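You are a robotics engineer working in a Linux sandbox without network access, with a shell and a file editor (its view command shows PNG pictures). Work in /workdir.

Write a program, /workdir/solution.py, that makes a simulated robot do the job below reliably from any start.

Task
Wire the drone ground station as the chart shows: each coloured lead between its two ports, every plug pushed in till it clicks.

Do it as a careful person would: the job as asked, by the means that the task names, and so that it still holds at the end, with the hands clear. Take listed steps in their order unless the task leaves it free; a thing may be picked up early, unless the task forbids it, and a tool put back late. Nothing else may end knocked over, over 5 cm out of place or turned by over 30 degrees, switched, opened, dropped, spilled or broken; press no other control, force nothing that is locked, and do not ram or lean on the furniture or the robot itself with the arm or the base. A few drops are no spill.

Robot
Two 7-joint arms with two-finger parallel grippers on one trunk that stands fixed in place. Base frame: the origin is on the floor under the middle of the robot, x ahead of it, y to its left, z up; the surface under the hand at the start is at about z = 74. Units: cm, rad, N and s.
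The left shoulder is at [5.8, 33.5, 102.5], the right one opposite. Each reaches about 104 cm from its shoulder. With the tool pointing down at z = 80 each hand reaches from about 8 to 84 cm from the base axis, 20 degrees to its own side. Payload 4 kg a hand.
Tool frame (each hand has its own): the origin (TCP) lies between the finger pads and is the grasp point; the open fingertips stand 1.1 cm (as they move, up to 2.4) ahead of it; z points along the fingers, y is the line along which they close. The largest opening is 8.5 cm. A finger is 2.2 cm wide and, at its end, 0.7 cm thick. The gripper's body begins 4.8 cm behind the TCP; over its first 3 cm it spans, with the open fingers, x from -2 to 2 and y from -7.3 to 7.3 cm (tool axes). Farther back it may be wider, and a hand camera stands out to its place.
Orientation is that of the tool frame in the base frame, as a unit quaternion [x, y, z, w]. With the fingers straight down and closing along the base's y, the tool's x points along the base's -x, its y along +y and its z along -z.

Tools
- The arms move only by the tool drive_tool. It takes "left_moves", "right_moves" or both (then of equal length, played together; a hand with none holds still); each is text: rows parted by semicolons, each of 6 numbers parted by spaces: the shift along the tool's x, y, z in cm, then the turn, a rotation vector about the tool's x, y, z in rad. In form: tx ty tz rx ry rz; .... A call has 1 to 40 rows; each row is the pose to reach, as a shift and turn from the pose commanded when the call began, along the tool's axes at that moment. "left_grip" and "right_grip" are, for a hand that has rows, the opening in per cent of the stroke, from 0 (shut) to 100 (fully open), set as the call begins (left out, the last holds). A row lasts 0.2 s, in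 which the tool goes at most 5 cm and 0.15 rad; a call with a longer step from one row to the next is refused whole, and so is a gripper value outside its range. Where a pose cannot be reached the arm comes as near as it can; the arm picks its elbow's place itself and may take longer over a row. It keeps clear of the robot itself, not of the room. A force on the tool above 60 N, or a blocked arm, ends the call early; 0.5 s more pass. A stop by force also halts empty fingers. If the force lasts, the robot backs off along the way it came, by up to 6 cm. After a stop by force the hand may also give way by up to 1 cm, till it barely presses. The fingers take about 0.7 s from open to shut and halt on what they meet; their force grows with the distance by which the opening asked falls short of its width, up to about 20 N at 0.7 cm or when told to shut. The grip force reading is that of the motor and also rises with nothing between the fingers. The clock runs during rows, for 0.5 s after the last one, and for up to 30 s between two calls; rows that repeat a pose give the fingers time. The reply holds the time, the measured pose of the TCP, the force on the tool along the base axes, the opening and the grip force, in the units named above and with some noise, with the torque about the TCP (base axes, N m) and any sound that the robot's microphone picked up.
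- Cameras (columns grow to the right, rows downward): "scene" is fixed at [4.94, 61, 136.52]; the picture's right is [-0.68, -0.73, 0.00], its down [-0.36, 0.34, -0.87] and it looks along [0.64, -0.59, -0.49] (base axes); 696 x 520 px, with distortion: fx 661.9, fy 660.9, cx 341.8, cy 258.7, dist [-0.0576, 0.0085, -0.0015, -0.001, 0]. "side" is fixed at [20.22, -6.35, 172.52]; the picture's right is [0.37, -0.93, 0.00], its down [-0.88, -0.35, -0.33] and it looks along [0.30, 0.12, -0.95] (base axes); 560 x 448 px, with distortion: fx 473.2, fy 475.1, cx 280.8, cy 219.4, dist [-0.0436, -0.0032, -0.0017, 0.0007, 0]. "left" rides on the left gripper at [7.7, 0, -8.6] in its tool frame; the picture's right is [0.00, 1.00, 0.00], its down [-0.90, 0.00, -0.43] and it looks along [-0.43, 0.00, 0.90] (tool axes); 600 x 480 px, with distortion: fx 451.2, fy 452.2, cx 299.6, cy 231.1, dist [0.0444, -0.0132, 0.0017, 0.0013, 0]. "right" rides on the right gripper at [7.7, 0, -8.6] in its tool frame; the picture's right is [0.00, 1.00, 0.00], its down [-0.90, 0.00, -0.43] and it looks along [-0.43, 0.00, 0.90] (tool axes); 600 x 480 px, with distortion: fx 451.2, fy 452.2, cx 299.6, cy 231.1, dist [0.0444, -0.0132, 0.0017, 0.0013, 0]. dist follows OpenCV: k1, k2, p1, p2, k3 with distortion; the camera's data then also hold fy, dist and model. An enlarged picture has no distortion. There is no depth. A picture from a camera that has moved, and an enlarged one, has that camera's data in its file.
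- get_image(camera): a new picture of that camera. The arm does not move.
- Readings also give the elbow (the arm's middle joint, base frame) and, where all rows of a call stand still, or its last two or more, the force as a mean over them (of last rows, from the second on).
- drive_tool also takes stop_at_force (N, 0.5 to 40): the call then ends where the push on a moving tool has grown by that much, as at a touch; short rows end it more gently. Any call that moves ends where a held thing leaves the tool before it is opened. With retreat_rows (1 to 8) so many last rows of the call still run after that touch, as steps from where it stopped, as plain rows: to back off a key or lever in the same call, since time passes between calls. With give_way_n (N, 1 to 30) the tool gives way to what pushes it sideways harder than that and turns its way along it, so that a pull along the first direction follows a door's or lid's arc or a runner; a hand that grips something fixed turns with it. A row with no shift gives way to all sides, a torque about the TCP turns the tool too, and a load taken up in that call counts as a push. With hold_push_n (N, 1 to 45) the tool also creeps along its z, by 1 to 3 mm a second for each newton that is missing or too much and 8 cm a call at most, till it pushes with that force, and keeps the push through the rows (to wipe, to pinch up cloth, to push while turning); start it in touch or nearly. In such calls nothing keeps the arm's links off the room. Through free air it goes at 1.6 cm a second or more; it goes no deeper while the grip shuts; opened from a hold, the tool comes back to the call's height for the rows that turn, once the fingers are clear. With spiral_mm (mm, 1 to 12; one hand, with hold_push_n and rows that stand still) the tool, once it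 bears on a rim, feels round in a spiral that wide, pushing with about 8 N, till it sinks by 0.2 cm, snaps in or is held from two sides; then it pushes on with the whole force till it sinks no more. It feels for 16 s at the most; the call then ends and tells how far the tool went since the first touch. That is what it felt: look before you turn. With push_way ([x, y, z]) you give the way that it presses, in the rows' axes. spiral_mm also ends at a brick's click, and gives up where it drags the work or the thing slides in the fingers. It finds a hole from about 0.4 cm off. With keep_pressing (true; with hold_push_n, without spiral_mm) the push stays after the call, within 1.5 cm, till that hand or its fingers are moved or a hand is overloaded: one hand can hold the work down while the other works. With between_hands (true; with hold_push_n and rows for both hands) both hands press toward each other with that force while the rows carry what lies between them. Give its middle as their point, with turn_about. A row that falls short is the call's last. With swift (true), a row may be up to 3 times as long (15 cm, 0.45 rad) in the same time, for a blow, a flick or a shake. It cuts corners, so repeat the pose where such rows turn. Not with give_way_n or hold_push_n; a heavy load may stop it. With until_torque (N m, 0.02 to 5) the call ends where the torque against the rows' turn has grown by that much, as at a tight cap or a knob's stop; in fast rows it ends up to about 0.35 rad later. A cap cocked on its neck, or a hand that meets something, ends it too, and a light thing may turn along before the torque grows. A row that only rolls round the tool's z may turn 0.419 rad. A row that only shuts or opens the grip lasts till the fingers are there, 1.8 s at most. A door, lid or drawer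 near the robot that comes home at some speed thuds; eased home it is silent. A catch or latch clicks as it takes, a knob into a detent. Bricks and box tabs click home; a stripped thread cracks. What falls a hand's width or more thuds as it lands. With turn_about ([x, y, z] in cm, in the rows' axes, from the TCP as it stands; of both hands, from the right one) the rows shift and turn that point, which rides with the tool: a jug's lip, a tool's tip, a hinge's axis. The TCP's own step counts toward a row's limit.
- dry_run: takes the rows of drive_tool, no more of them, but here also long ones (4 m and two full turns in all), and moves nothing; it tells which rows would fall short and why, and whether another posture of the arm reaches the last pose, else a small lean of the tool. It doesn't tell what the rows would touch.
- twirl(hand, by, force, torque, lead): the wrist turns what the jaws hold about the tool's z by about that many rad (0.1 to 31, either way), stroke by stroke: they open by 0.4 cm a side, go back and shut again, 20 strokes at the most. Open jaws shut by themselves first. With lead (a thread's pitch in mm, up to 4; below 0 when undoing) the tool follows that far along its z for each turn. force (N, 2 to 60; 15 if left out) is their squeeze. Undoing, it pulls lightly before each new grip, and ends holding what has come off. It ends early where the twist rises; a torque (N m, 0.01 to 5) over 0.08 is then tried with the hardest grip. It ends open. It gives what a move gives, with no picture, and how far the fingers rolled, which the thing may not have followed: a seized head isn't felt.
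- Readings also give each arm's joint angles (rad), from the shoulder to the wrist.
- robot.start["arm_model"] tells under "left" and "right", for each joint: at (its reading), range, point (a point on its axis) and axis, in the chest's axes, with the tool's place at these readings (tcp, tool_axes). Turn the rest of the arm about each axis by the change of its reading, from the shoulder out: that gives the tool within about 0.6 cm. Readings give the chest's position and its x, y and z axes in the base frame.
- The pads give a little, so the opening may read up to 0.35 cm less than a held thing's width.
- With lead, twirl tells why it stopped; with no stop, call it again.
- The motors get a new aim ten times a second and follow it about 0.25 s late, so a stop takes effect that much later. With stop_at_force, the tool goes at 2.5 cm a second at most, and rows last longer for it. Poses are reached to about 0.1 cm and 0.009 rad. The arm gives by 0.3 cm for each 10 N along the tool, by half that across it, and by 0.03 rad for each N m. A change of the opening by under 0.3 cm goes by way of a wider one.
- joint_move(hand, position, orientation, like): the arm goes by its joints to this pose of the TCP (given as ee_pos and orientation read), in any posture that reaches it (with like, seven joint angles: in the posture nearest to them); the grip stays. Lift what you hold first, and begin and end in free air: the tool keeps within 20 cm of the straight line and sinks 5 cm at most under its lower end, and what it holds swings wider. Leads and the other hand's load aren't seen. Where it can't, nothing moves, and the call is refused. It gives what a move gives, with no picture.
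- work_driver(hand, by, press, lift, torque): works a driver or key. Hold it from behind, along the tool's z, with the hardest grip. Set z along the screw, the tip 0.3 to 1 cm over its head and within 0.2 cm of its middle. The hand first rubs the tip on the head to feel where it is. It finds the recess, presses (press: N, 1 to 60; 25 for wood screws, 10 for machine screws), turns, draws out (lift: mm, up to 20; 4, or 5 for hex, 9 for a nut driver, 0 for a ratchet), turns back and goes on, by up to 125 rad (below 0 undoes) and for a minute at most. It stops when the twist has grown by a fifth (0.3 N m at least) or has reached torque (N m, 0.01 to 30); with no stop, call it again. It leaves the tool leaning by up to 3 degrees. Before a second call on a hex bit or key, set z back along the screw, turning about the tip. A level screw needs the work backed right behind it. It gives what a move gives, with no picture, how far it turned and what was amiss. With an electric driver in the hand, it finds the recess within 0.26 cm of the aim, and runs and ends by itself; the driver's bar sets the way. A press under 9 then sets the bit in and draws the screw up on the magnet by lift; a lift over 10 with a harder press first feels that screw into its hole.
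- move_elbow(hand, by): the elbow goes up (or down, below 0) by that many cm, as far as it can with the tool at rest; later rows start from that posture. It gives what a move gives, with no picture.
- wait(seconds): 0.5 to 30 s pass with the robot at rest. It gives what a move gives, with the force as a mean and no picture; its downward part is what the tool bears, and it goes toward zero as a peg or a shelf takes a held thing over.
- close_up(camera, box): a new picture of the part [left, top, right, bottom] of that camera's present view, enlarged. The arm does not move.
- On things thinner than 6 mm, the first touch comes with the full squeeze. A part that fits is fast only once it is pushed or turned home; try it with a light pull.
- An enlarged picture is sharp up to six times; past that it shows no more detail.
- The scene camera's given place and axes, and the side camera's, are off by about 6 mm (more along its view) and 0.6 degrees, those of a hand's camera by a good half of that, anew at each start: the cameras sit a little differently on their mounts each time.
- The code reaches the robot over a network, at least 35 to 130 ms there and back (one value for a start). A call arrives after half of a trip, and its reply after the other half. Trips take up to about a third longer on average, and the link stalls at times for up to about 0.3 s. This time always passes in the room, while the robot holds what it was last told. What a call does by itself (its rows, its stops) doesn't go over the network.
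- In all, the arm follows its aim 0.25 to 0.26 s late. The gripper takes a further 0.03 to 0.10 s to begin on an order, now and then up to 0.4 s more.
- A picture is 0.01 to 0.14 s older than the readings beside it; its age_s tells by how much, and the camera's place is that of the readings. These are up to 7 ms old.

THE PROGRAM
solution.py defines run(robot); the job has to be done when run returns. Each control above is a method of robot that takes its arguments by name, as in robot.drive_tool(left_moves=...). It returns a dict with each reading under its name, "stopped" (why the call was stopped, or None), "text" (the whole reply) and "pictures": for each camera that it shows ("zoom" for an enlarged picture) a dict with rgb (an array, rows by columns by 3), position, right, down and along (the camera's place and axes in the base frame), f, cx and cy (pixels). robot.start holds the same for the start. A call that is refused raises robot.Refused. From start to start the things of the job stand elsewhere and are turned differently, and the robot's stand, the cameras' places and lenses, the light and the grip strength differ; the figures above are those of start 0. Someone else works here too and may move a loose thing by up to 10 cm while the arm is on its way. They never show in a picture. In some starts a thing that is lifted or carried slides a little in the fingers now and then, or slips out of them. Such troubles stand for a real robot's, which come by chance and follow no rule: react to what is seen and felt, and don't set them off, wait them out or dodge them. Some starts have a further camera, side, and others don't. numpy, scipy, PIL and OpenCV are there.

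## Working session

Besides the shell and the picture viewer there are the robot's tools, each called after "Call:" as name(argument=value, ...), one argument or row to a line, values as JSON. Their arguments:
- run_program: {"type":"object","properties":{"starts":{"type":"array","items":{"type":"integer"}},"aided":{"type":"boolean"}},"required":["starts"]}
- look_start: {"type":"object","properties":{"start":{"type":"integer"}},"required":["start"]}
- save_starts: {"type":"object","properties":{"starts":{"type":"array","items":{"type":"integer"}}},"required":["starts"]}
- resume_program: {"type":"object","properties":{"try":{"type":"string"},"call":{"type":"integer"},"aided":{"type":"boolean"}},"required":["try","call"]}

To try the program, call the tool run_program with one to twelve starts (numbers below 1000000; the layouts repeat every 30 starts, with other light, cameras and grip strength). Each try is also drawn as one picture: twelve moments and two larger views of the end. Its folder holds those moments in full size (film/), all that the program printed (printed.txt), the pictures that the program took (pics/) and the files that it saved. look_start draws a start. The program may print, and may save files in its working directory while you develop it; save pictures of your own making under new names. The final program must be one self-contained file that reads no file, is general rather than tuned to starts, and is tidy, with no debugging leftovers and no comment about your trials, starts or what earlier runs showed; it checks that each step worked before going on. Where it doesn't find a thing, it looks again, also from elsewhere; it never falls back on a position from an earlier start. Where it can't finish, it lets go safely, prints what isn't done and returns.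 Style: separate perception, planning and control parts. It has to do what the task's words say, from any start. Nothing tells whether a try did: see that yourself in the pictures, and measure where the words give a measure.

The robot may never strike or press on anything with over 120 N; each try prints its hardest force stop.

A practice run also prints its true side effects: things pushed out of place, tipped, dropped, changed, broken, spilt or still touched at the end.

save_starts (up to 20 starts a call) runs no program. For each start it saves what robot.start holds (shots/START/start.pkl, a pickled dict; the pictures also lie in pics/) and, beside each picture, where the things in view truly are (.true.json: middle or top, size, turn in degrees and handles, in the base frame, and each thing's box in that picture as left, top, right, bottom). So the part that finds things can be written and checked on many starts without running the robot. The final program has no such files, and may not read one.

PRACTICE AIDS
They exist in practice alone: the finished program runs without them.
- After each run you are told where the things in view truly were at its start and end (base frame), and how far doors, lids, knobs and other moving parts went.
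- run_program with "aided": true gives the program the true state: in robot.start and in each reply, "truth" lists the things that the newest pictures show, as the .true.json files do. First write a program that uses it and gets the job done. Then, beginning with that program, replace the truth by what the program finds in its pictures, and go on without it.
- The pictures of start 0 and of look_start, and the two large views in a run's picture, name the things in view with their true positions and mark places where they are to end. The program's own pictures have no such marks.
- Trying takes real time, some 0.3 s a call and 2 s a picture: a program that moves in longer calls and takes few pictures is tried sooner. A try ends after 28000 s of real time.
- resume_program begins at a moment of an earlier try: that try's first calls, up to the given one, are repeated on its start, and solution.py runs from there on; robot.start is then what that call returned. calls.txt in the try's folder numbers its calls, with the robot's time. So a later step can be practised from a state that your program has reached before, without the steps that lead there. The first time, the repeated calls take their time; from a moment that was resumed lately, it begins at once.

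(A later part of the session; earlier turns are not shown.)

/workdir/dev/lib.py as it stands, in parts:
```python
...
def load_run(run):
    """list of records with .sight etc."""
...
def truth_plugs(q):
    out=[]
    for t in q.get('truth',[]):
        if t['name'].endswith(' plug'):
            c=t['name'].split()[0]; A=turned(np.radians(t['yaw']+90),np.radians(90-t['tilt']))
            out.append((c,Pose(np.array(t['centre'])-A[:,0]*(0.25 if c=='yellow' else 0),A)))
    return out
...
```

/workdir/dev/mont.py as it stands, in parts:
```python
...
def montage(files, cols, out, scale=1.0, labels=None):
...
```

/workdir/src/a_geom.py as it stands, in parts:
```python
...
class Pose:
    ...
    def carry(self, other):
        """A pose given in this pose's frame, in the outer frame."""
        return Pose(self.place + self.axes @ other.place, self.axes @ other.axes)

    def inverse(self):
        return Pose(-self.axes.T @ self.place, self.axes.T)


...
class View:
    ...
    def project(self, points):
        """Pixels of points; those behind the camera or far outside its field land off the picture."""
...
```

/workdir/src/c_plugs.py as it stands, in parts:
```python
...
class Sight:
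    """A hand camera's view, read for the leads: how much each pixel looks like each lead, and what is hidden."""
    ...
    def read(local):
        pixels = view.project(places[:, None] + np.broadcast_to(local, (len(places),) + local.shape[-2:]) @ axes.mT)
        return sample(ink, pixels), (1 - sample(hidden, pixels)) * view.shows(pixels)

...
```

```bash
cd /workdir; ls; ls src dev runs; wc -l src/*.py; cat src/a_geom.py
```

```text
dev
pics
runs
shots
solution.py
src
start0
dev:
base.py
cam.py
e1.py
e2.py
e3.py
e4.py
e5.py
lib.py
logs.py
m.png
mont.py
rec.py
scene0.png
scene1.png
scene2.png
side0.png
side1.png
side2.png
t1.py
t2.py
t3.py

runs:
003_start0
004_start0
005_start0
005_start10
005_start3
006_start3
007_start0
008_start0

src:
a_geom.py
b_station.py
c_plugs.py
e_control.py
  176 src/a_geom.py
  123 src/b_station.py
  238 src/c_plugs.py
   60 src/e_control.py
  597 total
"""Wires the drone ground station: four coloured leads, eight plugs, each pushed in till it clicks.

Lengths are in cm, angles in rad, forces in N; places are in the robot's base frame.
"""
from dataclasses import dataclass, field

import cv2
import numpy as np
from scipy import ndimage
from scipy.optimize import least_squares
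from scipy.spatial.transform import Rotation

UP = np.array([0.0, 0.0, 1.0])
ROUGH_TABLE_Z = 74.0
STROKE = 8.5

# The four boxes from left to right: name, colour, middle along the row, width, height, depth.
BOXES = [
    ("video receiver", "teal", 20.2, 10.6, 7.2, 6.8),
    ("power supply", "orange", 6.8, 10.6, 7.6, 8.8),
    ("flight recorder", "purple", -6.6, 10.6, 7.2, 6.8),
    ("field monitor", "grey", -21.5, 13.6, 15.2, 5.6),
]
# Their ports from left to right: name, kind of socket, place along the row.
PORTS = [
    ("receiver DC IN", "dc", 22.9), ("receiver VIDEO OUT", "video", 17.5),
    ("supply DC A", "dc", 9.5), ("supply DC B", "dc", 4.1),
    ("recorder VIDEO IN", "video", -3.9), ("recorder SCREEN", "screen", -9.3),
    ("monitor SCREEN", "screen", -18.22), ("monitor DC IN", "dc", -24.62),
]
PORT_HEIGHT = 3.6


@dataclass
class PlugKind:
    """A lead's plugs. A plug's frame lies in the middle of its body: x toward the pin, z up as it lies."""
    socket: str
    half: np.ndarray
    pin: float
    tone: tuple


BODY_HALF, ROUNDING = 1.4, 0.15
LEADS = {
    "red": PlugKind("dc", np.array([BODY_HALF, 0.7, 0.7]), 1.0, (1, -1, 0)),
    "black": PlugKind("dc", np.array([BODY_HALF, 0.7, 0.7]), 1.0, (0, -0.5, -0.5)),
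    "yellow": PlugKind("video", np.array([BODY_HALF, 0.7, 0.7]), 1.5, (0.5, 0.5, -1)),
    "white": PlugKind("screen", np.array([BODY_HALF, 1.05, 0.6]), 1.0, (2, 0, -1)),
}


# ---------------------------------------------------------------- geometry

def rotation(rotvec):
    return Rotation.from_rotvec(rotvec).as_matrix()


def rotvec(matrix):
    return Rotation.from_matrix(matrix).as_rotvec()


def turned(yaw, pitch=0.0, roll=0.0):
    """Axes (as columns) of a thing heading `yaw`, nose down by `pitch`."""
    return Rotation.from_euler("ZYX", [yaw, pitch, roll]).as_matrix()


def tool_axes(yaw, lean):
    """Fingers down and closing across the heading `yaw`, the wrist leaning back by `lean`."""
    return turned(yaw, -lean) @ np.diag([-1.0, 1.0, -1.0])


def wrap(angle):
    return (angle + np.pi) % (2 * np.pi) - np.pi


@dataclass
class Pose:
    place: np.ndarray
    axes: np.ndarray

    def shifted(self, shift):
        return Pose(self.place + shift, self.axes)

    def toward(self, other, share):
        turn = rotvec(self.axes.T @ other.axes)
        return Pose(self.place + share * (other.place - self.place), self.axes @ rotation(share * turn))

    def apart(self, other):
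        """Distance and angle to another pose."""
        return np.linalg.norm(other.place - self.place), np.linalg.norm(rotvec(self.axes.T @ other.axes))

    def carry(self, other):
        """A pose given in this pose's frame, in the outer frame."""
        return Pose(self.place + self.axes @ other.place, self.axes @ other.axes)

    def inverse(self):
        return Pose(-self.axes.T @ self.place, self.axes.T)


CAMERA = Pose(np.array([7.683, 0.0, -8.608]), np.array([[0, -0.9028, -0.4301], [1, 0, 0], [0, -0.4301, 0.9028]]))


class View:
    """A picture with its camera; `mount` corrects the camera's place (shift, then turn, in its own axes)."""

    def __init__(self, picture, mount=np.zeros(6)):
        self.picture = picture
        self.rgb = np.ascontiguousarray(picture["rgb"])
        u, _, vt = np.linalg.svd(np.array([picture["right"], picture["down"], picture["along"]], float).T)
        self.given = Pose(np.asarray(picture["position"], float), u @ vt)
        self.position = self.given.place + self.given.axes @ mount[:3]
        self.axes = self.given.axes @ rotation(mount[3:])
        self.focal = np.array([picture["f"], picture.get("fy", picture["f"])])
        self.middle = np.array([picture["cx"], picture["cy"]])
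        self.lens = np.asarray(picture.get("dist", np.zeros(5)), float)

    def project(self, points):
        """Pixels of points; those behind the camera or far outside its field land off the picture."""
        local = (np.asarray(points, float) - self.position) @ self.axes
        depth = np.maximum(local[..., 2], 1e-3)
        x, y = np.clip(local[..., 0] / depth, -1.5, 1.5), np.clip(local[..., 1] / depth, -1.5, 1.5)
        k1, k2, p1, p2, k3 = self.lens
        r2 = x * x + y * y
        gain = 1 + r2 * (k1 + r2 * (k2 + r2 * k3))
        bent = np.stack([x * gain + 2 * p1 * x * y + p2 * (r2 + 2 * x * x),
                         y * gain + 2 * p2 * x * y + p1 * (r2 + 2 * y * y)], -1)
        return bent * self.focal + self.middle

    def rays(self, pixels):
        pixels = np.asarray(pixels, float)
        matrix = np.array([[self.focal[0], 0, self.middle[0]], [0, self.focal[1], self.middle[1]], [0, 0, 1]])
        flat = cv2.undistortPoints(pixels.reshape(-1, 1, 2), matrix, self.lens).reshape(-1, 2)
        return (np.c_[flat, np.ones(len(flat))] @ self.axes.T).reshape(pixels.shape[:-1] + (3,))

    def on_plane(self, pixels, point, normal=UP):
        rays = self.rays(pixels)
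        return self.position + rays * (((point - self.position) @ normal) / (rays @ normal))[..., None]

    def shows(self, pixels, margin=0):
        height, width = self.rgb.shape[:2]
        return np.all((pixels >= margin) & (pixels <= np.array([width, height]) - 1 - margin), axis=-1)


def sample(image, pixels):
    """Values of an image at a grid (rows, columns, 2) of pixels; zero outside it."""
    pixels = pixels.astype(np.float32)
    return cv2.remap(image, pixels[..., 0], pixels[..., 1], cv2.INTER_LINEAR)


def grid(middle, across, down, half_width, half_height, step):
    """Points of a flat patch, as rows by columns by 3."""
    columns = np.arange(-round(half_width / step), round(half_width / step) + 1) * step
    rows = np.arange(-round(half_height / step), round(half_height / step) + 1) * step
    return middle + columns[None, :, None] * across + rows[:, None, None] * down


@dataclass
class Station:
    """The row of boxes. Its own axes: x into the boxes' fronts, y to the left, z up from the table."""
    origin: np.ndarray
    yaw: float
    ports: np.ndarray = None

    def __post_init__(self):
        self.axes = turned(self.yaw)
        self.inward, self.left = self.axes[:, 0], self.axes[:, 1]
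        self.table_z = self.origin[2]
        if self.ports is None:
            self.ports = self.to_base([[0.0, along, PORT_HEIGHT] for _, _, along in PORTS])

    def to_base(self, points):
        return self.origin + np.asarray(points, float) @ self.axes.T

    def to_own(self, points):
        return (np.asarray(points, float) - self.origin) @ self.axes
```

```bash
cd /workdir; cat src/b_station.py src/c_plugs.py
```

```text
# ---------------------------------------------------------------- perception: boxes and ports

BOX_HUES = {"teal": (160, 197), "orange": (12, 36), "purple": (248, 290)}


def box_colour_masks(rgb):
    hsv = cv2.cvtColor(cv2.GaussianBlur(rgb, (0, 0), 1.0).astype(np.float32) / 255, cv2.COLOR_RGB2HSV)
    vivid = (hsv[..., 1] > 0.42) & (hsv[..., 2] > 0.1)
    return {name: vivid & (hsv[..., 0] > low) & (hsv[..., 0] < high) for name, (low, high) in BOX_HUES.items()}


def find_station(view):
    """Rough place of the row, from the colours of the three low boxes; None if they don't show."""
    masks = box_colour_masks(view.rgb)
    models, seeds = [], []
    for _, colour, along, width, height, depth in BOXES[:3]:
        spread = along + np.linspace(-0.46, 0.46, 7) * width
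        inside = [[x, y, z] for y in spread
                  for x, z in ((0, 0.5), (0, 1.6), (0.4, height), (0.5 * depth, height), (depth - 0.4, height))]
        outside = [[x, y, z] for y in spread for x, z in ((-0.5, 0), (-1.5, 0), (depth + 0.8, height))]
        models.append((masks[colour], np.array(inside), np.array(outside)))
        count, _, stats, middles = cv2.connectedComponentsWithStats(masks[colour].astype(np.uint8))
        for blob in 1 + np.argsort(-stats[1:count, cv2.CC_STAT_AREA])[:3]:
            spot = view.on_plane(middles[blob], (ROUGH_TABLE_Z + 0.8 * height) * UP)
            seeds.append(spot[:2] - [0.3 * depth, along])

    def scores(places, yaw):
        total = 0.0
        for mask, inside, outside in models:
            for points, sign in ((inside, 1.0), (outside, -0.6)):
                pixels = view.project(places[:, None] + points @ turned(yaw).T)
                total = total + sign * sample(mask.astype(np.float32), pixels).mean(axis=1) / len(models)
        return total

    def best_near(place, yaw, reach, swing):
        places = grid(np.r_[place[:2], ROUGH_TABLE_Z], *np.eye(3)[:2], reach, reach, reach / 8).reshape(-1, 3)
        yaws = yaw + np.linspace(-swing, swing, 9)
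        table = np.array([scores(places, angle) for angle in yaws])
        row, column = np.unravel_index(np.argmax(table), table.shape)
        return table[row, column], places[column], yaws[row]

    if not seeds:
        return None
    _, place, yaw = max((best_near(seed, 0.0, 6.0, 0.4) for seed in seeds), key=lambda found: found[0])
    score, place, yaw = best_near(place, yaw, 1.2, 0.08)
    return Station(place, yaw) if score > 0.6 else None


PORT_STEP = 0.04


def port_template(kind):
    """The bright rim of a socket, and the dark bezel round it, as seen square on."""
    across, down = np.moveaxis(grid(np.zeros(3), *np.eye(3)[:2], 1.6, 1.2, PORT_STEP)[..., :2], -1, 0)
    if kind == "screen":
        off_rim = np.maximum(np.abs(across) - 0.8, np.abs(down) - 0.325)
    else:
        off_rim = np.hypot(across, down) - (0.375 if kind == "dc" else 0.275)
    rim = np.exp(-0.5 * (off_rim / 0.07) ** 2)
    surround = (np.abs(across) > 1.4) | (np.abs(down) > 1.0)
    return rim.astype(np.float32), surround.astype(np.float32)


def peak(surface):
    """Height and (column, row) of the top of a surface, to a fraction of a cell."""
    row, column = np.unravel_index(np.argmax(surface[1:-1, 1:-1]), np.array(surface.shape) - 2)
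    patch = surface[row:row + 3, column:column + 3]
    shift = [np.clip(0.5 * (a - c) / min(a - 2 * b + c, -1e-9), -1, 1) for a, b, c in (patch[1], patch[:, 1])]
    return patch[1, 1], np.array([column + 1, row + 1]) + shift


def find_port(view, station, index, reach):
    """Pixel of the middle of an empty port within `reach` of where it is expected, or None."""
    points = grid(station.ports[index], -station.left, -UP, 1.6 + reach, 1.2 + reach, PORT_STEP)
    pixels = view.project(points)
    patch = sample(view.rgb.astype(np.float32), pixels)
    rim, surround = port_template(PORTS[index][1])
    tone = np.sqrt(patch.max(axis=2))
    _, rough = peak(cv2.matchTemplate(tone, rim + 0.7 * surround, cv2.TM_CCOEFF_NORMED))
    trim = (14, 14) if PORTS[index][1] == "screen" else (14, 24)
    match = cv2.matchTemplate(patch.mean(axis=2), rim[trim[0]:-trim[0], trim[1]:-trim[1]], cv2.TM_CCOEFF_NORMED)
    corner = np.round(rough).astype(int) + [trim[1] - 5, trim[0] - 5]
    score, fine = peak(match[corner[1]:corner[1] + 11, corner[0]:corner[0] + 11])
    column, row = corner + fine - [trim[1], trim[0]] + np.array(rim.shape[::-1]) // 2
    spot = points[0, 0] - column * PORT_STEP * station.left - row * PORT_STEP * UP
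    outline = spot + np.array([[a * station.left + b * UP] for a in (-1, 1) for b in (-0.6, 0.6)])
    if score < 0.6 or not view.shows(view.project(outline), 2).all():
        return None
    return view.project(spot)


def fit_station(sightings, station):
    """Ports' places and the hand cameras' mounts that best explain (side, picture, port, pixel) sightings.

    Returns the station, the mounts and the typical miss in pixels.
    """
    nominal = np.array([[0.0, along, PORT_HEIGHT] for _, _, along in PORTS])
    groups = {}
    for side, picture, index, pixel in sightings:
        groups.setdefault(id(picture), (side, picture, [], []))
        groups[id(picture)][2].append(index)
        groups[id(picture)][3].append(pixel)

    def unpack(values):
        ports = values[:3] + (nominal + values[16:].reshape(-1, 3)) @ turned(values[3]).T
        return ports, {"left": values[4:10], "right": values[10:16]}

    def misses(values):
        ports, mounts = unpack(values)
        return np.concatenate([(View(picture, mounts[side]).project(ports[indices]) - pixels).ravel()
                               for side, picture, indices, pixels in groups.values()])

    def residuals(values):
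        usual = np.r_[np.tile([0.4] * 3 + [0.007] * 3, 2), np.full(nominal.size, 0.1)]
        return np.r_[misses(values) / 0.25, values[4:] / usual]

    start = np.r_[station.origin, station.yaw, np.zeros(12 + nominal.size)]
    values = least_squares(residuals, start, x_scale="jac").x
    values = least_squares(residuals, values, x_scale="jac", loss="soft_l1", f_scale=2.0).x
    ports, mounts = unpack(values)
    return Station(values[:3], values[3], ports), mounts, float(np.median(np.abs(misses(values))))


# ---------------------------------------------------------------- perception: leads and plugs

def ramp(values, zero, one):
    return np.clip((values - zero) / (one - zero), 0, 1)


def box_corners(low, high):
    return np.array([[x, y, z] for x in (low[0], high[0]) for y in (low[1], high[1]) for z in (low[2], high[2])], float)


def fingertip(opening):
    """How far the fingertips stand ahead of the TCP at this opening."""
    return np.interp(opening, [0, 1.4, 2.1, 3.4, 6.0, 8.5], [2.4, 2.39, 2.36, 2.28, 1.9, 1.1])


def finger_blocks(opening):
    """The pads and the links of both fingers, as (low, high) corners in the tool frame."""
    tip, half = fingertip(opening), opening / 2
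    right = [([-1.1, half, tip - 3.8], [1.1, half + 0.75, tip]),
             ([-0.8, half + 0.7, tip - 3.8], [0.8, half + 1.5, tip - 0.3]),
             ([-2.0, half + 0.3, -5.5], [2.0, half + 2.9, tip - 4.3])]
    return right + [([low[0], -high[1], low[2]], [high[0], -low[1], high[2]]) for low, high in right]


class Sight:
    """A hand camera's view, read for the leads: how much each pixel looks like each lead, and what is hidden."""

    def __init__(self, view, station, opening):
        self.view, self.station = view, station
        self.tool = view.given.carry(CAMERA.inverse())
        self.fingers = self.cover([self.tool.place + box_corners(*block) @ self.tool.axes.T
                                   for block in finger_blocks(opening)])
        self.boxes = self.cover([station.to_base(box_corners([0, y - width / 2, 0], [depth, y + width / 2, height]))
                                 for _, _, y, width, height, depth in BOXES])
        smooth = cv2.GaussianBlur(view.rgb.astype(np.float32), (0, 0), 0.6)
        floor = view.project(grid(station.to_base([-14, 0, 0]), station.left, station.inward, 28, 13, 0.4))
        seen = view.shows(floor) & (sample(self.fingers | self.boxes, floor) == 0)
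        table = np.median(sample(smooth, floor)[seen] if seen.sum() > 50 else smooth.reshape(-1, 3), axis=0)
        relative = (smooth + 4) / (table + 4)
        red, green, blue = np.moveaxis(np.log(relative), -1, 0)
        light, warm = (red + green + blue) / 3, red - blue
        hue = (green - blue) / np.maximum(warm, 0.1)
        vivid = ramp(warm, 0.5, 0.9) * ramp(red, -1.3, -0.9)
        self.ink = {
            "red": vivid * ramp(hue, 0.42, 0.3),
            "yellow": vivid * ramp(hue, 0.6, 0.68),
            "white": ramp(light + 1.5 * warm, 0.25, 0.6) * ramp(light, -0.7, -0.4) * ramp(warm, 0.8, 0.55),
            "black": ramp(1.5 * np.minimum(warm, 0.2) - light, 0.4, 0.9) * (1 - vivid),
        }
        self.tone = {colour: relative @ np.float32(kind.tone) for colour, kind in LEADS.items()}

    def cover(self, solids):
        """Mask of the pixels that these convex solids (each given by its corners) take up."""
        mask = np.zeros(self.view.rgb.shape[:2], np.uint8)
        for corners in solids:
            shares = np.linspace(0, 1, 7)[:, None, None, None]
            points = (shares * corners[:, None] + (1 - shares) * corners[None]).reshape(-1, 3)
            points = points[(points - self.view.position) @ self.view.axes[:, 2] > 1.0]
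            if len(points):
                cv2.fillConvexPoly(mask, cv2.convexHull(np.round(self.view.project(points)).astype(np.int32)), 1)
        return mask


    def under_others(self, colour):
        """How much each pixel shows a bright lead of another colour, which may lie over this one."""
        return np.max([self.ink[other] for other in ("red", "yellow", "white") if other != colour], axis=0)


EDGES = [(axis, one, two) for axis in range(3) for one in (-1, 1) for two in (-1, 1)]


def outline(kind, eyes, count):
    """The outline of a plug's body as seen from each of `eyes`, all in the plug's own frame.

    Returns points and outward normals (eyes, points, 3), and weights that are zero where a point
    is not on the outline or where the pin or the cable stands behind it.
    """
    core = kind.half - ROUNDING
    points, normals, weights = [], [], []
    for axis, one, two in EDGES:
        first, second = (axis + 1) % 3, (axis + 2) % 3
        along, outward = np.eye(3)[axis], one * np.eye(3)[first] + two * np.eye(3)[second]
        line = outward * core + np.linspace(-0.85, 0.85, count)[:, None] * core[axis] * along
        normal = np.cross(along, outward * core - eyes)
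        normal *= np.sign(normal @ outward)[:, None] / (np.linalg.norm(normal, axis=1, keepdims=True) + 1e-9)
        shown = (one * eyes[:, first] > core[first]) != (two * eyes[:, second] > core[second])
        toward = eyes / np.linalg.norm(eyes, axis=1, keepdims=True)
        length = core[axis] * np.sqrt(np.maximum(1 - toward[:, axis] ** 2, 0))
        points.append(line + ROUNDING * normal[:, None])
        normals.append(np.repeat(normal[:, None], count, 1))
        weights.append(np.repeat((shown * length)[:, None], count, 1))
    points, normals, weights = (np.concatenate(part, 1) for part in (points, normals, weights))
    rays = points + 0.15 * normals - eyes[:, None]
    rays /= np.linalg.norm(rays, axis=2, keepdims=True)
    stubs = [([-BODY_HALF - back, 0, 0], 0.48) for back in (0.3, 0.8, 1.3, 1.9)]
    stubs += [([BODY_HALF + share * kind.pin, side * max(kind.half[1] - 0.6, 0), 0], 0.3)
              for share in (0.4, 0.8) for side in (-1, 0, 1)]
    for middle, radius in stubs:
        offset = np.array(middle) - eyes
        weights = weights * ((offset ** 2).sum(1)[:, None] - np.einsum("epk,ek->ep", rays, offset) ** 2 > radius ** 2)
    return points, normals, weights


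def plug_scores(sight, colour, places, axes, hidden):
    """For many poses, how well the picture shows a plug of this colour there: about 1 if it does."""
    view, ink = sight.view, sight.ink[colour]
    points, normals, weights = outline(LEADS[colour], np.einsum("ekj,ek->ej", axes, view.position - places), 5)

    def read(local):
        pixels = view.project(places[:, None] + np.broadcast_to(local, (len(places),) + local.shape[-2:]) @ axes.mT)
        return sample(ink, pixels), (1 - sample(hidden, pixels)) * view.shows(pixels)

    def mean(values, seen, doubt):
        return (values * seen).sum(1) / (seen.sum(1) + doubt)

    (inner, inner_seen), (outer, outer_seen) = read(points - 0.2 * normals), read(points + 0.25 * normals)
    if colour != "black":
        outer_seen = np.maximum(outer_seen, 1 - outer)
    edge = mean(inner - outer, weights * inner_seen * outer_seen, 1.5)
    body = mean(*read(grid(np.zeros(3), *np.eye(3)[:2], 1.0, 0.4, 0.4).reshape(-1, 3)), 1.0)
    tail = np.array([[BODY_HALF + back, 0, 0] for back in (0.9, 1.3, 1.7, 2.1)])
    return 0.55 * edge + 0.3 * body + 0.15 * (mean(*read(-tail), 0.5) - mean(*read(tail + [0.6, 0, 0]), 0.5))


def fit_plug(sight, colour, guess, spread, hidden, usual=None):
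    """The pose near `guess` whose outline lies on the picture's edges.

    `spread` tells how far it may differ from `usual`: shifts along, then turns about, its own axes.
    """
    view, usual = sight.view, usual or guess
    scale = view.focal[0] / np.linalg.norm(guess.place - view.position)

    def pose_at(values):
        return usual.carry(Pose(values[:3] * spread[:3], rotation(values[3:] * spread[3:])))

    start = usual.inverse().carry(guess)
    values = np.r_[start.place, rotvec(start.axes)] / spread
    for reach in (0.45, 0.25, 0.12):
        pose = pose_at(values)
        points, normals, weights = (part[0] for part in outline(
            LEADS[colour], ((view.position - pose.place) @ pose.axes)[None], 10))
        points, normals, weights = points[weights > 0], normals[weights > 0], weights[weights > 0]
        pixels = view.project(pose.place + points @ pose.axes.T)
        ways = view.project(pose.place + (points + 0.1 * normals) @ pose.axes.T) - pixels
        ways /= np.linalg.norm(ways, axis=1, keepdims=True)
        offsets = np.arange(-np.ceil(reach * scale) - 4, np.ceil(reach * scale) + 4.1, 0.5)
        probes = pixels[:, None] + offsets[:, None] * ways[:, None]
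        tone, ink = sample(sight.tone[colour], probes), sample(sight.ink[colour], probes)
        seen = (1 - sample(hidden, probes)) * view.shows(probes)
        drop = (tone[:, 3:-7] + tone[:, 4:-6] - tone[:, 6:-4] - tone[:, 7:-3]) / 2
        gate = ink[:, :-10] * seen[:, :-10] * (seen[:, 10:] if colour == "black" else 1.05 - ink[:, 10:])
        best = np.argmax(drop * gate, axis=1)
        rows = np.arange(len(best))
        near = np.abs(np.arange(drop.shape[1]) - best[:, None]) <= 4
        heft = np.maximum(drop - 0.5 * drop[rows, best][:, None], 0) * near + 1e-9
        found = pixels + ways * ((heft * offsets[5:-5]).sum(1) / heft.sum(1))[:, None]
        trust = np.sqrt(weights * ramp((drop * gate)[rows, best], 0.04, 0.15)) / 2.0

        def residuals(trial):
            moved = pose_at(trial)
            misses = ((view.project(moved.place + points @ moved.axes.T) - found) * ways).sum(1)
            return np.r_[trust * misses / (1 + (misses / (0.3 * reach * scale + 0.5)) ** 2) ** 0.25 / 0.3, trial]

        values = least_squares(residuals, values, max_nfev=12).x
    return pose_at(values)


@dataclass
class Plug:
    colour: str
    pose: Pose
    score: float

    @property
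    def heading(self):
        return np.arctan2(self.pose.axes[1, 0], self.pose.axes[0, 0])


def seated_pose(station, port, gap=0.0):
    """Pose of a plug whose body stands `gap` before the front of its port."""
    return Pose(station.ports[port] - (BODY_HALF + gap) * station.inward, station.axes)


def body_corners(colour, pose, margin=0.0):
    half = LEADS[colour].half + margin
    return pose.place + box_corners(-half - [0.8, 0, 0], half) @ pose.axes.T


def find_loose_plugs(sight, colour, seated):
    """The plugs of one colour that lie on the table, the clearest first. `seated` maps ports to colours."""
    station, view, kind = sight.station, sight.view, LEADS[colour]
    plugged = sight.cover([body_corners(other, seated_pose(station, port), 0.15) for port, other in seated.items()])
    unseen = (sight.fingers | sight.boxes | plugged).astype(np.float32)
    hidden = np.maximum(unseen, sight.under_others(colour))
    floor = grid(station.to_base([-15, 0, kind.half[2]]), station.left, station.inward, 40, 19, 0.1)
    pixels = view.project(floor)
    ink = sample(sight.ink[colour] * (1 - unseen), pixels)
    mass = cv2.GaussianBlur(ink, (0, 0), 5.5) / np.maximum(1 - 0.7 * cv2.GaussianBlur(sample(hidden, pixels), (0, 0), 5.5), 0.6)
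    wide = cv2.GaussianBlur(ink, (0, 0), 20)
    tops = np.argwhere((mass == ndimage.maximum_filter(mass, 15)) & (mass > 0.45) & (mass - wide > 0.22))
    plugs = []
    for row, column in sorted(tops, key=lambda top: (wide - mass)[tuple(top)])[:8]:
        if any(np.linalg.norm(floor[row, column] - plug.pose.place) < 1.5 for plug in plugs):
            continue
        spots = grid(floor[row, column], station.left, station.inward, 0.9, 0.9, 0.3).reshape(-1, 3)
        turns = np.array([turned(yaw) for yaw in np.linspace(-np.pi, np.pi, 24, endpoint=False)])
        places, axes = np.repeat(spots, len(turns), 0), np.tile(turns, (len(spots), 1, 1))
        best = np.argmax(plug_scores(sight, colour, places, axes, hidden))
        pose = Pose(places[best], axes[best])
        for _ in range(2):
            pose = fit_plug(sight, colour, pose, LYING, hidden)
        score = plug_scores(sight, colour, pose.place[None], pose.axes[None], hidden)[0]
        if score > 0.5 and all(np.linalg.norm(pose.place - plug.pose.place) > 1.2 for plug in plugs):
            plugs.append(Plug(colour, pose, score))
    return sorted(plugs, key=lambda plug: -plug.score)


LYING = np.array([1.0, 1.0, 0.005, 0.002, 0.002, 0.5])
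HELD = np.array([0.2, 0.02, 0.4, 0.01, 0.3, 0.01])


def find_held_plug(sight, colour, usual):
    """The plug between the fingers, with its pose in the tool frame; `usual` is where it was last known to be."""
    hidden = sight.under_others(colour)
    if colour == "black":
        hidden = np.maximum(hidden, sight.fingers | sight.boxes)
    usual = sight.tool.carry(usual)
    shifts = grid(np.zeros(3), usual.axes[:, 0], usual.axes[:, 2], 0.6, 1.0, 0.2).reshape(-1, 3)
    pitches = np.arange(-1.2, 0.61, 0.1)
    turns = np.array([usual.axes @ turned(0, pitch) for pitch in pitches])
    places, axes = np.repeat(usual.place + shifts, len(turns), 0), np.tile(turns, (len(shifts), 1, 1))
    unusual = np.linalg.norm((places - usual.place) @ usual.axes * [2, 1, 1], axis=1) + np.abs(np.tile(pitches, len(shifts)))
    best = np.argmax(plug_scores(sight, colour, places, axes, hidden) - 0.03 * unusual)
    pose = fit_plug(sight, colour, Pose(places[best], axes[best]), HELD, hidden, usual)
    score = plug_scores(sight, colour, pose.place[None], pose.axes[None], hidden)[0]
    return Plug(colour, sight.tool.inverse().carry(pose), score)
```

```bash
cd /workdir; cat src/e_control.py dev/rec.py dev/lib.py dev/logs.py dev/e4.py dev/t3.py
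```

```text
# ---------------------------------------------------------------- control: one arm

def looking_at(spot, yaw, lean, distance):
    """Tool pose at which the hand's camera has `spot` in the middle of its picture."""
    axes = tool_axes(yaw, lean)
    return Pose(spot - axes @ (CAMERA.place + distance * CAMERA.axes[:, 2]), axes)


class Arm:
    """Moves one hand through poses given in the base frame, and keeps its latest readings."""

    def __init__(self, robot, side):
        self.robot, self.side = robot, side
        self.sign = 1.0 if side == "left" else -1.0
        self.mount = np.zeros(6)
        self.read(robot.start)
        self.aim = self.pose

    def read(self, reply):
        self.pose = Pose(np.array(reply[f"{self.side}_ee_pos"], float),
                         Rotation.from_quat(reply[f"{self.side}_orientation"]).as_matrix())
        self.force = np.array(reply[f"{self.side}_force"], float)
        self.width = reply[f"{self.side}_width"]
        self.joints = np.array(reply[f"{self.side}_joint angles"], float)
        return reply

    def rows_through(self, poses, step, turn_step):
        rows, last = [], self.aim
        for pose in poses:
            distance, angle = last.apart(pose)
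            count = int(max(1, np.ceil(distance / step), np.ceil(angle / turn_step)))
            rows += [last.toward(pose, (k + 1) / count) for k in range(count)]
            last = pose
        return rows

    def as_text(self, rows):
        back = self.aim.inverse()
        steps = [back.carry(row) for row in rows]
        return "; ".join(" ".join(f"{value:.4f}" for value in np.r_[step.place, rotvec(step.axes)]) for step in steps)

    def move(self, *poses, step=3.5, turn_step=0.1, rest=1, opening=None, **options):
        """Goes through the poses in straight lines; returns the last reply."""
        rows = self.rows_through(poses, step, turn_step)
        rows += rows[-1:] * rest
        if opening is not None:
            options[f"{self.side}_grip"] = float(np.clip(100 * opening / STROKE, 0, 100))
        for first in range(0, len(rows), 40):
            part = rows[first:first + 40]
            reply = self.read(self.robot.drive_tool(**{f"{self.side}_moves": self.as_text(part)}, **options))
            distance, angle = self.pose.apart(part[-1])
            astray = reply["stopped"] or "hold_push_n" in options or distance > 1.0 or angle > 0.06
            self.aim = self.pose if astray else part[-1]
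            if reply["stopped"]:
                break
        return reply

    def look(self):
        return View(self.robot.get_image(camera=self.side)["pictures"][self.side], self.mount)


import pickle as _pk, time as _t, os as _os
class Rec:
    """dev only: logs calls, keeps replies with pictures"""
    def __init__(s,robot):
        s._r=robot; s.start=robot.start; s.Refused=robot.Refused; s.n=0; s.t0=_t.time(); s.log=[]; s.f=open('trace.txt','w'); s.tag=''; s.last=robot.start
    def __getattr__(s,name):
        fn=getattr(s._r,name)
        def call(**kw):
            s.n+=1
            try: r=fn(**kw)
            except s.Refused as e:
                print(s.n,name,'REFUSED',e,file=s.f,flush=True); raise
            side='left' if any(k.startswith('left') for k in kw) or kw.get('camera')=='left' or kw.get('hand')=='left' else 'right'
            extra=[l[:170] for l in r['text'].split('\n') if not l.startswith(('left_','right_','chest','clock','left joints','right joints','taken'))]
            opt={k:(np.round(v,2).tolist() if not isinstance(v,str) else v) for k,v in kw.items() if not k.endswith('_moves')}
            if side+'_ee_pos' in r:
                print(s.n,f"[{_t.time()-s.t0:.0f}]",r['clock'],name[:5],side[0],opt,r[side+'_ee_pos'],'F',r[side+'_force'],'w',r[side+'_width'],'j',np.round(r[side+'_joint angles'],1).tolist(),extra,file=s.f,flush=True)
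                s.last=r
            else: print(s.n,name,side[0],extra,file=s.f,flush=True)
            if r.get('pictures'):
                q={k:v for k,v in r.items() if k not in('pictures','text')}
                q['pictures']={c:{**{k:v for k,v in p.items() if k!='rgb'},'png':cv2.imencode('.png',p['rgb'][...,::-1])[1].tobytes()} for c,p in r['pictures'].items()}
                import inspect
                q['n']=s.n; q['by']=[f.function for f in inspect.stack()[1:5]]
                with open('log.pkl','ab') as f: _pk.dump(q,f)
            return r
        return call
import sys,time,pickle,json,os,glob,re
sys.path.insert(0,'/workdir/dev')
from logs import read_log
from mont import montage
for _f in sorted(glob.glob('/workdir/src/[a-e]*.py')): exec(compile(open(_f).read(),_f,'exec'))
def load_run(run):
    """list of records with .sight etc."""
    run=glob.glob(f'/workdir/runs/{run}*')[0]
    o,y,p,m=pickle.load(open(run+'/calib.pkl','rb')); st=Station(o,y,p)
    W={}; w={'l':8.5,'r':8.5}
    for l in open(run+'/trace.txt'):
        g=re.match(r'(\d+) \[\d+\] \S+ \w+ (\w) .* w (\S+) j',l)
        if g: w[g[2]]=float(g[3])
        W[int(l.split()[0])]=dict(w)
    L=read_log(run)
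    for q in L:
        side=q['cam'] if q['cam']!='zoom' else min(('left','right'),key=lambda s:np.linalg.norm([x for x in L if x['cam']==s and x['n']<q['n']][-1]['pic']['position']-q['pic']['position']))
        q['side']=side
        if side in m: q['view']=View(q['pic'],m[side]); q['w']=W[q['n']][side[0]]
    return st,{q['n']:q for q in L}
def truth_plugs(q):
    out=[]
    for t in q.get('truth',[]):
        if t['name'].endswith(' plug'):
            c=t['name'].split()[0]; A=turned(np.radians(t['yaw']+90),np.radians(90-t['tilt']))
            out.append((c,Pose(np.array(t['centre'])-A[:,0]*(0.25 if c=='yellow' else 0),A)))
    return out
def inkpic(s):
    im=np.full(s.view.rgb.shape,(150,110,70),np.float32)
    for k,c in (('black',(0,0,0)),('white',(255,255,255)),('red',(0,0,255)),('yellow',(0,255,255))):
        m=s.ink[k][...,None]; im=im*(1-m)+m*np.array(c)
    im=im.astype(np.uint8)
    for m,c in ((s.fingers,(0,255,0)),(s.boxes,(255,0,255))): cv2.drawContours(im,cv2.findContours(m,cv2.RETR_LIST,cv2.CHAIN_APPROX_NONE)[0],-1,c,1)
    return im
import pickle,cv2,numpy as np,sys
sys.path.insert(0,'/workdir/dev')
from mont import montage
def read_log(run):
    out=[]
    with open(f'{run}/log.pkl','rb') as f:
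        while True:
            try: q=pickle.load(f)
            except EOFError: break
            for c,p in q['pictures'].items():
                p['rgb']=cv2.imdecode(np.frombuffer(p.pop('png'),np.uint8),1)[...,::-1].copy(); q['cam']=c; q['pic']=p
            out.append(q)
    return out
if __name__=='__main__':
    L=read_log(sys.argv[1]); ns=[int(x) for x in sys.argv[4:]]
    if not ns: print([(q['n'],q['by'][0]) for q in L])
    else:
        S=[q for q in L if q['n'] in ns]
        montage([q['pic']['rgb'][...,::-1].copy() for q in S],int(sys.argv[2]),'/workdir/dev/m.png',float(sys.argv[3]),[q['n'] for q in S])
SIZE={'red':(1.4,1.4,1.0),'black':(1.4,1.4,1.0),'yellow':(1.4,1.4,1.5),'white':(2.1,1.2,1.0)}
ORDER=[('yellow',1),('black',7),('red',0),('yellow',4),('red',2),('white',5),('white',6),('black',3)]
def run(robot):
    robot=Rec(robot)
    arms={s:Arm(robot,s) for s in ('left','right')}
    L,R=arms['left'],arms['right']
    def park(a): a.move(Pose(np.array([42,a.sign*42,106.]),tool_axes(0,0)),step=5,turn_step=0.14,rest=0)
    park(R)
    L.move(Pose(np.array([38,4,112.]),tool_axes(0,0)),rest=2)
    st=find_station(L.look())
    sightings=[]
    for a in (L,R):
        for along,yaw,lean,dist in ((15,0.45,0.45,25),(14,0,0,28),(2,0,0.5,24),(2,-0.5,0.15,27)):
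            a.move(looking_at(st.to_base([0,a.sign*along-1,PORT_HEIGHT]),st.yaw+a.sign*yaw,lean,dist),rest=2)
            v=a.look()
            for i in range(8):
                px=find_port(v,st,i,1.6)
                if px is not None: sightings.append((a.side,v.picture,i,px))
        if a is L: park(a)
    st,m,miss=fit_station(sightings,st)
    L.mount,R.mount=m['left'],m['right']
    print(np.round(st.origin,2),round(st.yaw,4),round(miss,2))
    _pk.dump((st.origin,st.yaw,st.ports,m),open('calib.pkl','wb'))
    def truth(r,colour):
        out=[]
        for t in r['truth']:
            if t['name']==colour+' plug':
                A=turned(np.radians(t['yaw']+90),np.radians(t['tilt']-90))
                out.append(Pose(np.array(t['centre'])-A[:,0]*(SIZE[colour][2]-1)/2,A))
        return out
    def pic(a): return robot.get_image(camera=a.side)
    def show(p): 
        e=Rotation.from_matrix(p.axes).as_euler('ZYX'); return f'{np.round(st.to_own(p.place),1).tolist()} {np.degrees(e[:2]).round().tolist()}'
    cur=R
    for k,(colour,port) in enumerate(ORDER):
        cur.move(looking_at(st.to_base([-9,cur.sign*2-1,0]),st.yaw,-0.25,46),step=5,turn_step=0.14,opening=8.5); r=pic(cur)
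        free=[p for p in truth(r,colour) if np.min(np.linalg.norm(st.ports-1.4*st.inward-p.place,axis=1))>0.6]
        first=[q for c,q in ORDER if c==colour]; leftmost=port==min(first)
        plug=max(free,key=lambda p:p.place[1]*(1 if leftmost else -1))
        a=L if (plug.place[1]+st.ports[port][1])/2>0 else R
        if port>=6: a=R if st.ports[port][1]<-5 or plug.place[1]<0 else L
        if a is not cur: park(cur); cur=a
        w,h,pin=SIZE[colour]
        own=st.to_own(plug.place)
        lean=0.45 if port>=6 or (own[1]<-11 and own[0]>-7) else 0.2
        yaw=np.arctan2(plug.axes[1,0],plug.axes[0,0])
        print(k,colour,port,a.side,'plug',show(plug),end=' ')
        if abs(yaw)>1.6: print('TOO TURNED'); continue
        A=tool_axes(yaw,lean); tip=plug.place-0.15*plug.axes[:,0]; tip[2]=st.table_z+0.12+1.1*np.sin(lean)
        g=Pose(tip-2.38*A[:,2],A)
        a.move(g.shifted([0,0,14]),g.shifted([0,0,5]),opening=w+1.2,step=4.5); pic(a)
        r=a.move(g,step=1.0,stop_at_force=5)
        if r['stopped']: print('descent stopped',round(a.pose.place[2]-g.place[2],2),end=' ')
        a.move(a.aim,opening=0,rest=2); print('w',a.width,end=' ')
        a.move(a.aim.shifted([0,0,4.5]),step=1.5); r=pic(a)
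        held=a.pose.inverse().carry(min(truth(r,colour),key=lambda p:np.linalg.norm(p.place-a.pose.place)))
        def tool_for(gap,up=0): return Pose(st.ports[port]-(1.4+gap)*st.inward+up*UP,st.axes).carry(held.inverse())
        a.move(tool_for(6,1.7),step=2,turn_step=0.08); r=pic(a)
        h2=a.pose.inverse().carry(min(truth(r,colour),key=lambda p:np.linalg.norm(p.place-a.pose.place)))
        print('slip',np.round(h2.place-held.place,1),np.round(rotvec(h2.axes@held.axes.T),2),'F',a.force,end=' '); held=h2
        held=Pose(held.place*[1,0,1],rotation([0,np.arctan2(held.axes[2,0],-held.axes[0,0]),0])@np.diag([-1.,1,-1]))
        a.move(tool_for(pin+1.2),tool_for(pin+0.4),step=1.5)
        a.move(a.aim.shifted(tool_for(pin+0.4).place-a.pose.place)); pic(a)
        if k%2:
            r=a.move(a.aim,rest=2,hold_push_n=18,spiral_mm=4,push_way=(a.aim.axes.T@st.inward).round(4).tolist())
        else:
            r=a.move(a.aim.shifted((pin+0.4+1.8)*st.inward),step=0.25,stop_at_force=16)
        print('snap' in r['text'],a.force,'gap',np.round(st.axes.T@(tool_for(0).place-a.pose.place),2),end=' ')
        a.move(a.pose.shifted(-0.4*st.inward),step=0.2,rest=2); print('pull',a.force,end=' ')
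        a.move(a.aim.shifted(0.4*st.inward),rest=0)
        a.move(a.aim,opening=w+1.2,rest=1)
        a.move(a.aim.shifted([-1,0,5]),step=2); r=pic(a)
        print([show(p) for p in truth(r,colour)][:2],flush=True)
        a.move(a.aim.shifted([-5,0,12]),step=5,rest=0)
    cur.move(looking_at(st.to_base([-9,cur.sign*2-1,0]),st.yaw,-0.25,46),step=5,turn_step=0.14,opening=8.5); r=pic(cur)
exec(open('dev/lib.py').read())
st,L=load_run('007')
for n,q in L.items():
    if n<22: continue
    s=Sight(q['view'],st,q['w']); T=truth_plugs(q); t0=time.time()
    seated={k:c for c,p in T for k in range(8) if np.linalg.norm(seated_pose(st,k).place-p.place)<0.5}
    if q['w']>2.3:
        o=[]
        for c in LEADS:
            F=find_loose_plugs(s,c,seated)
            for f in F:
                tp=min([p for cc,p in T if cc==c],key=lambda p:np.linalg.norm(p.place-f.pose.place),default=None)
                if tp is None or np.linalg.norm(tp.place-f.pose.place)>2: o.append(f'FALSE {c} {f.score:.2f} {st.to_own(f.pose.place).round()}'); continue
                d=tp.inverse().carry(f.pose); o.append(f'{c[0]} {f.score:.2f} {d.place[0]:.2f} {d.place[1]:.2f} {np.degrees(rotvec(d.axes)[2]):.0f}')
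        print(n,len(T)-len(seated),' | '.join(o),f'{time.time()-t0:.1f}s')
    elif q['w']>1:
        c,tp=min(T,key=lambda x:np.linalg.norm(x[1].place-s.tool.place))
        lean=0.45 if n in(50,52,55) else 0.2
        A=tool_axes(0,lean); usual=Pose(np.array([0,0,2.38])+A.T@[0.15,0,LEADS[c].half[2]-0.12-1.1*np.sin(lean)],A.T)
        f=find_held_plug(s,c,usual); d=tp.inverse().carry(s.tool.carry(f.pose)); u=usual.inverse().carry(f.pose)
        print(n,'   held',c,f'{f.score:.2f}','err',d.place.round(2),np.degrees(rotvec(d.axes)).round(),'slip',u.place.round(2),np.degrees(rotvec(u.axes))[1].round(),f'{time.time()-t0:.1f}s')
```

```bash
cd /workdir; cat dev/mont.py; cat > dev/t4.py <<'EOF'
exec(open('dev/lib.py').read())
st,L=load_run('007')
ims=[];lab=[]
for n in (29,31,34,50,52,55,71,73,76,92,94,97,113,115,118,133,135,138):
    q=L[n]; s=Sight(q['view'],st,q['w']); T=truth_plugs(q)
    c,tp=min(T,key=lambda x:np.linalg.norm(x[1].place-s.tool.place))
    im=q['view'].rgb[...,::-1].copy()
    px=q['view'].project(tp.place).astype(int)
    im=im[max(px[1]-110,0):px[1]+90,px[0]-80:px[0]+80]
    im=cv2.resize(im,(240,300),interpolation=cv2.INTER_CUBIC)
    ims.append(im); lab.append(n)
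    u=s.tool.inverse().carry(tp); print(n,c,u.place.round(2),np.degrees(np.arctan2(u.axes[2,0],-u.axes[0,0])).round(),px)
montage(ims,6,'dev/m.png',1.0,lab)
EOF
python3 dev/t4.py
```

```text
import sys, cv2, numpy as np
def montage(files, cols, out, scale=1.0, labels=None):
    ims=[]
    for i,f in enumerate(files):
        im=cv2.imread(f) if isinstance(f,str) else f
        if im is None: im=np.zeros((448,560,3),np.uint8)
        im=cv2.resize(im,None,fx=scale,fy=scale,interpolation=cv2.INTER_AREA if scale<1 else cv2.INTER_CUBIC)
        if labels: cv2.putText(im,str(labels[i]),(5,20),0,0.7,(0,0,255),2)
        ims.append(im)
    h=max(i.shape[0] for i in ims); w=max(i.shape[1] for i in ims)
    rows=(len(ims)+cols-1)//cols
    M=np.zeros((rows*h,cols*w,3),np.uint8)
    for i,im in enumerate(ims):
        M[(i//cols)*h:(i//cols)*h+im.shape[0],(i%cols)*w:(i%cols)*w+im.shape[1]]=im
    cv2.imwrite(out,M)
29 yellow [-0.07  0.02  2.  ] 11.0 [309 311]
31 yellow [-0.1  -0.02  1.96] 11.0 [307 313]
34 yellow [-0.11 -0.03  1.99] 11.0 [307 312]
50 black [-0.28  0.08  2.37] 26.0 [305 319]
52 black [-0.24  0.04  2.35] 26.0 [303 318]
55 black [-0.27  0.02  2.35] 26.0 [303 319]
71 red [-0.54 -0.06  2.13] 11.0 [306 322]
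73 red [-0.58 -0.04  2.18] 10.0 [307 322]
76 red [-0.5   0.03  2.16] 10.0 [309 320]
92 yellow [0.47 0.11 2.98] -12.0 [306 284]
94 yellow [0.47 0.02 2.98] -12.0 [303 284]
97 yellow [ 0.43 -0.01  2.94] -11.0 [302 286]
113 red [-0.37 -0.09  2.66] 11.0 [305 306]
115 red [-0.36 -0.05  2.64] 11.0 [306 307]
118 red [-0.35 -0.06  2.63] 11.0 [306 306]
133 white [-0.14 -0.    2.15] 12.0 [308 310]
135 white [-0.09  0.    2.11] 12.0 [308 310]
138 white [-0.11  0.02  2.15] 12.0 [309 309]
```

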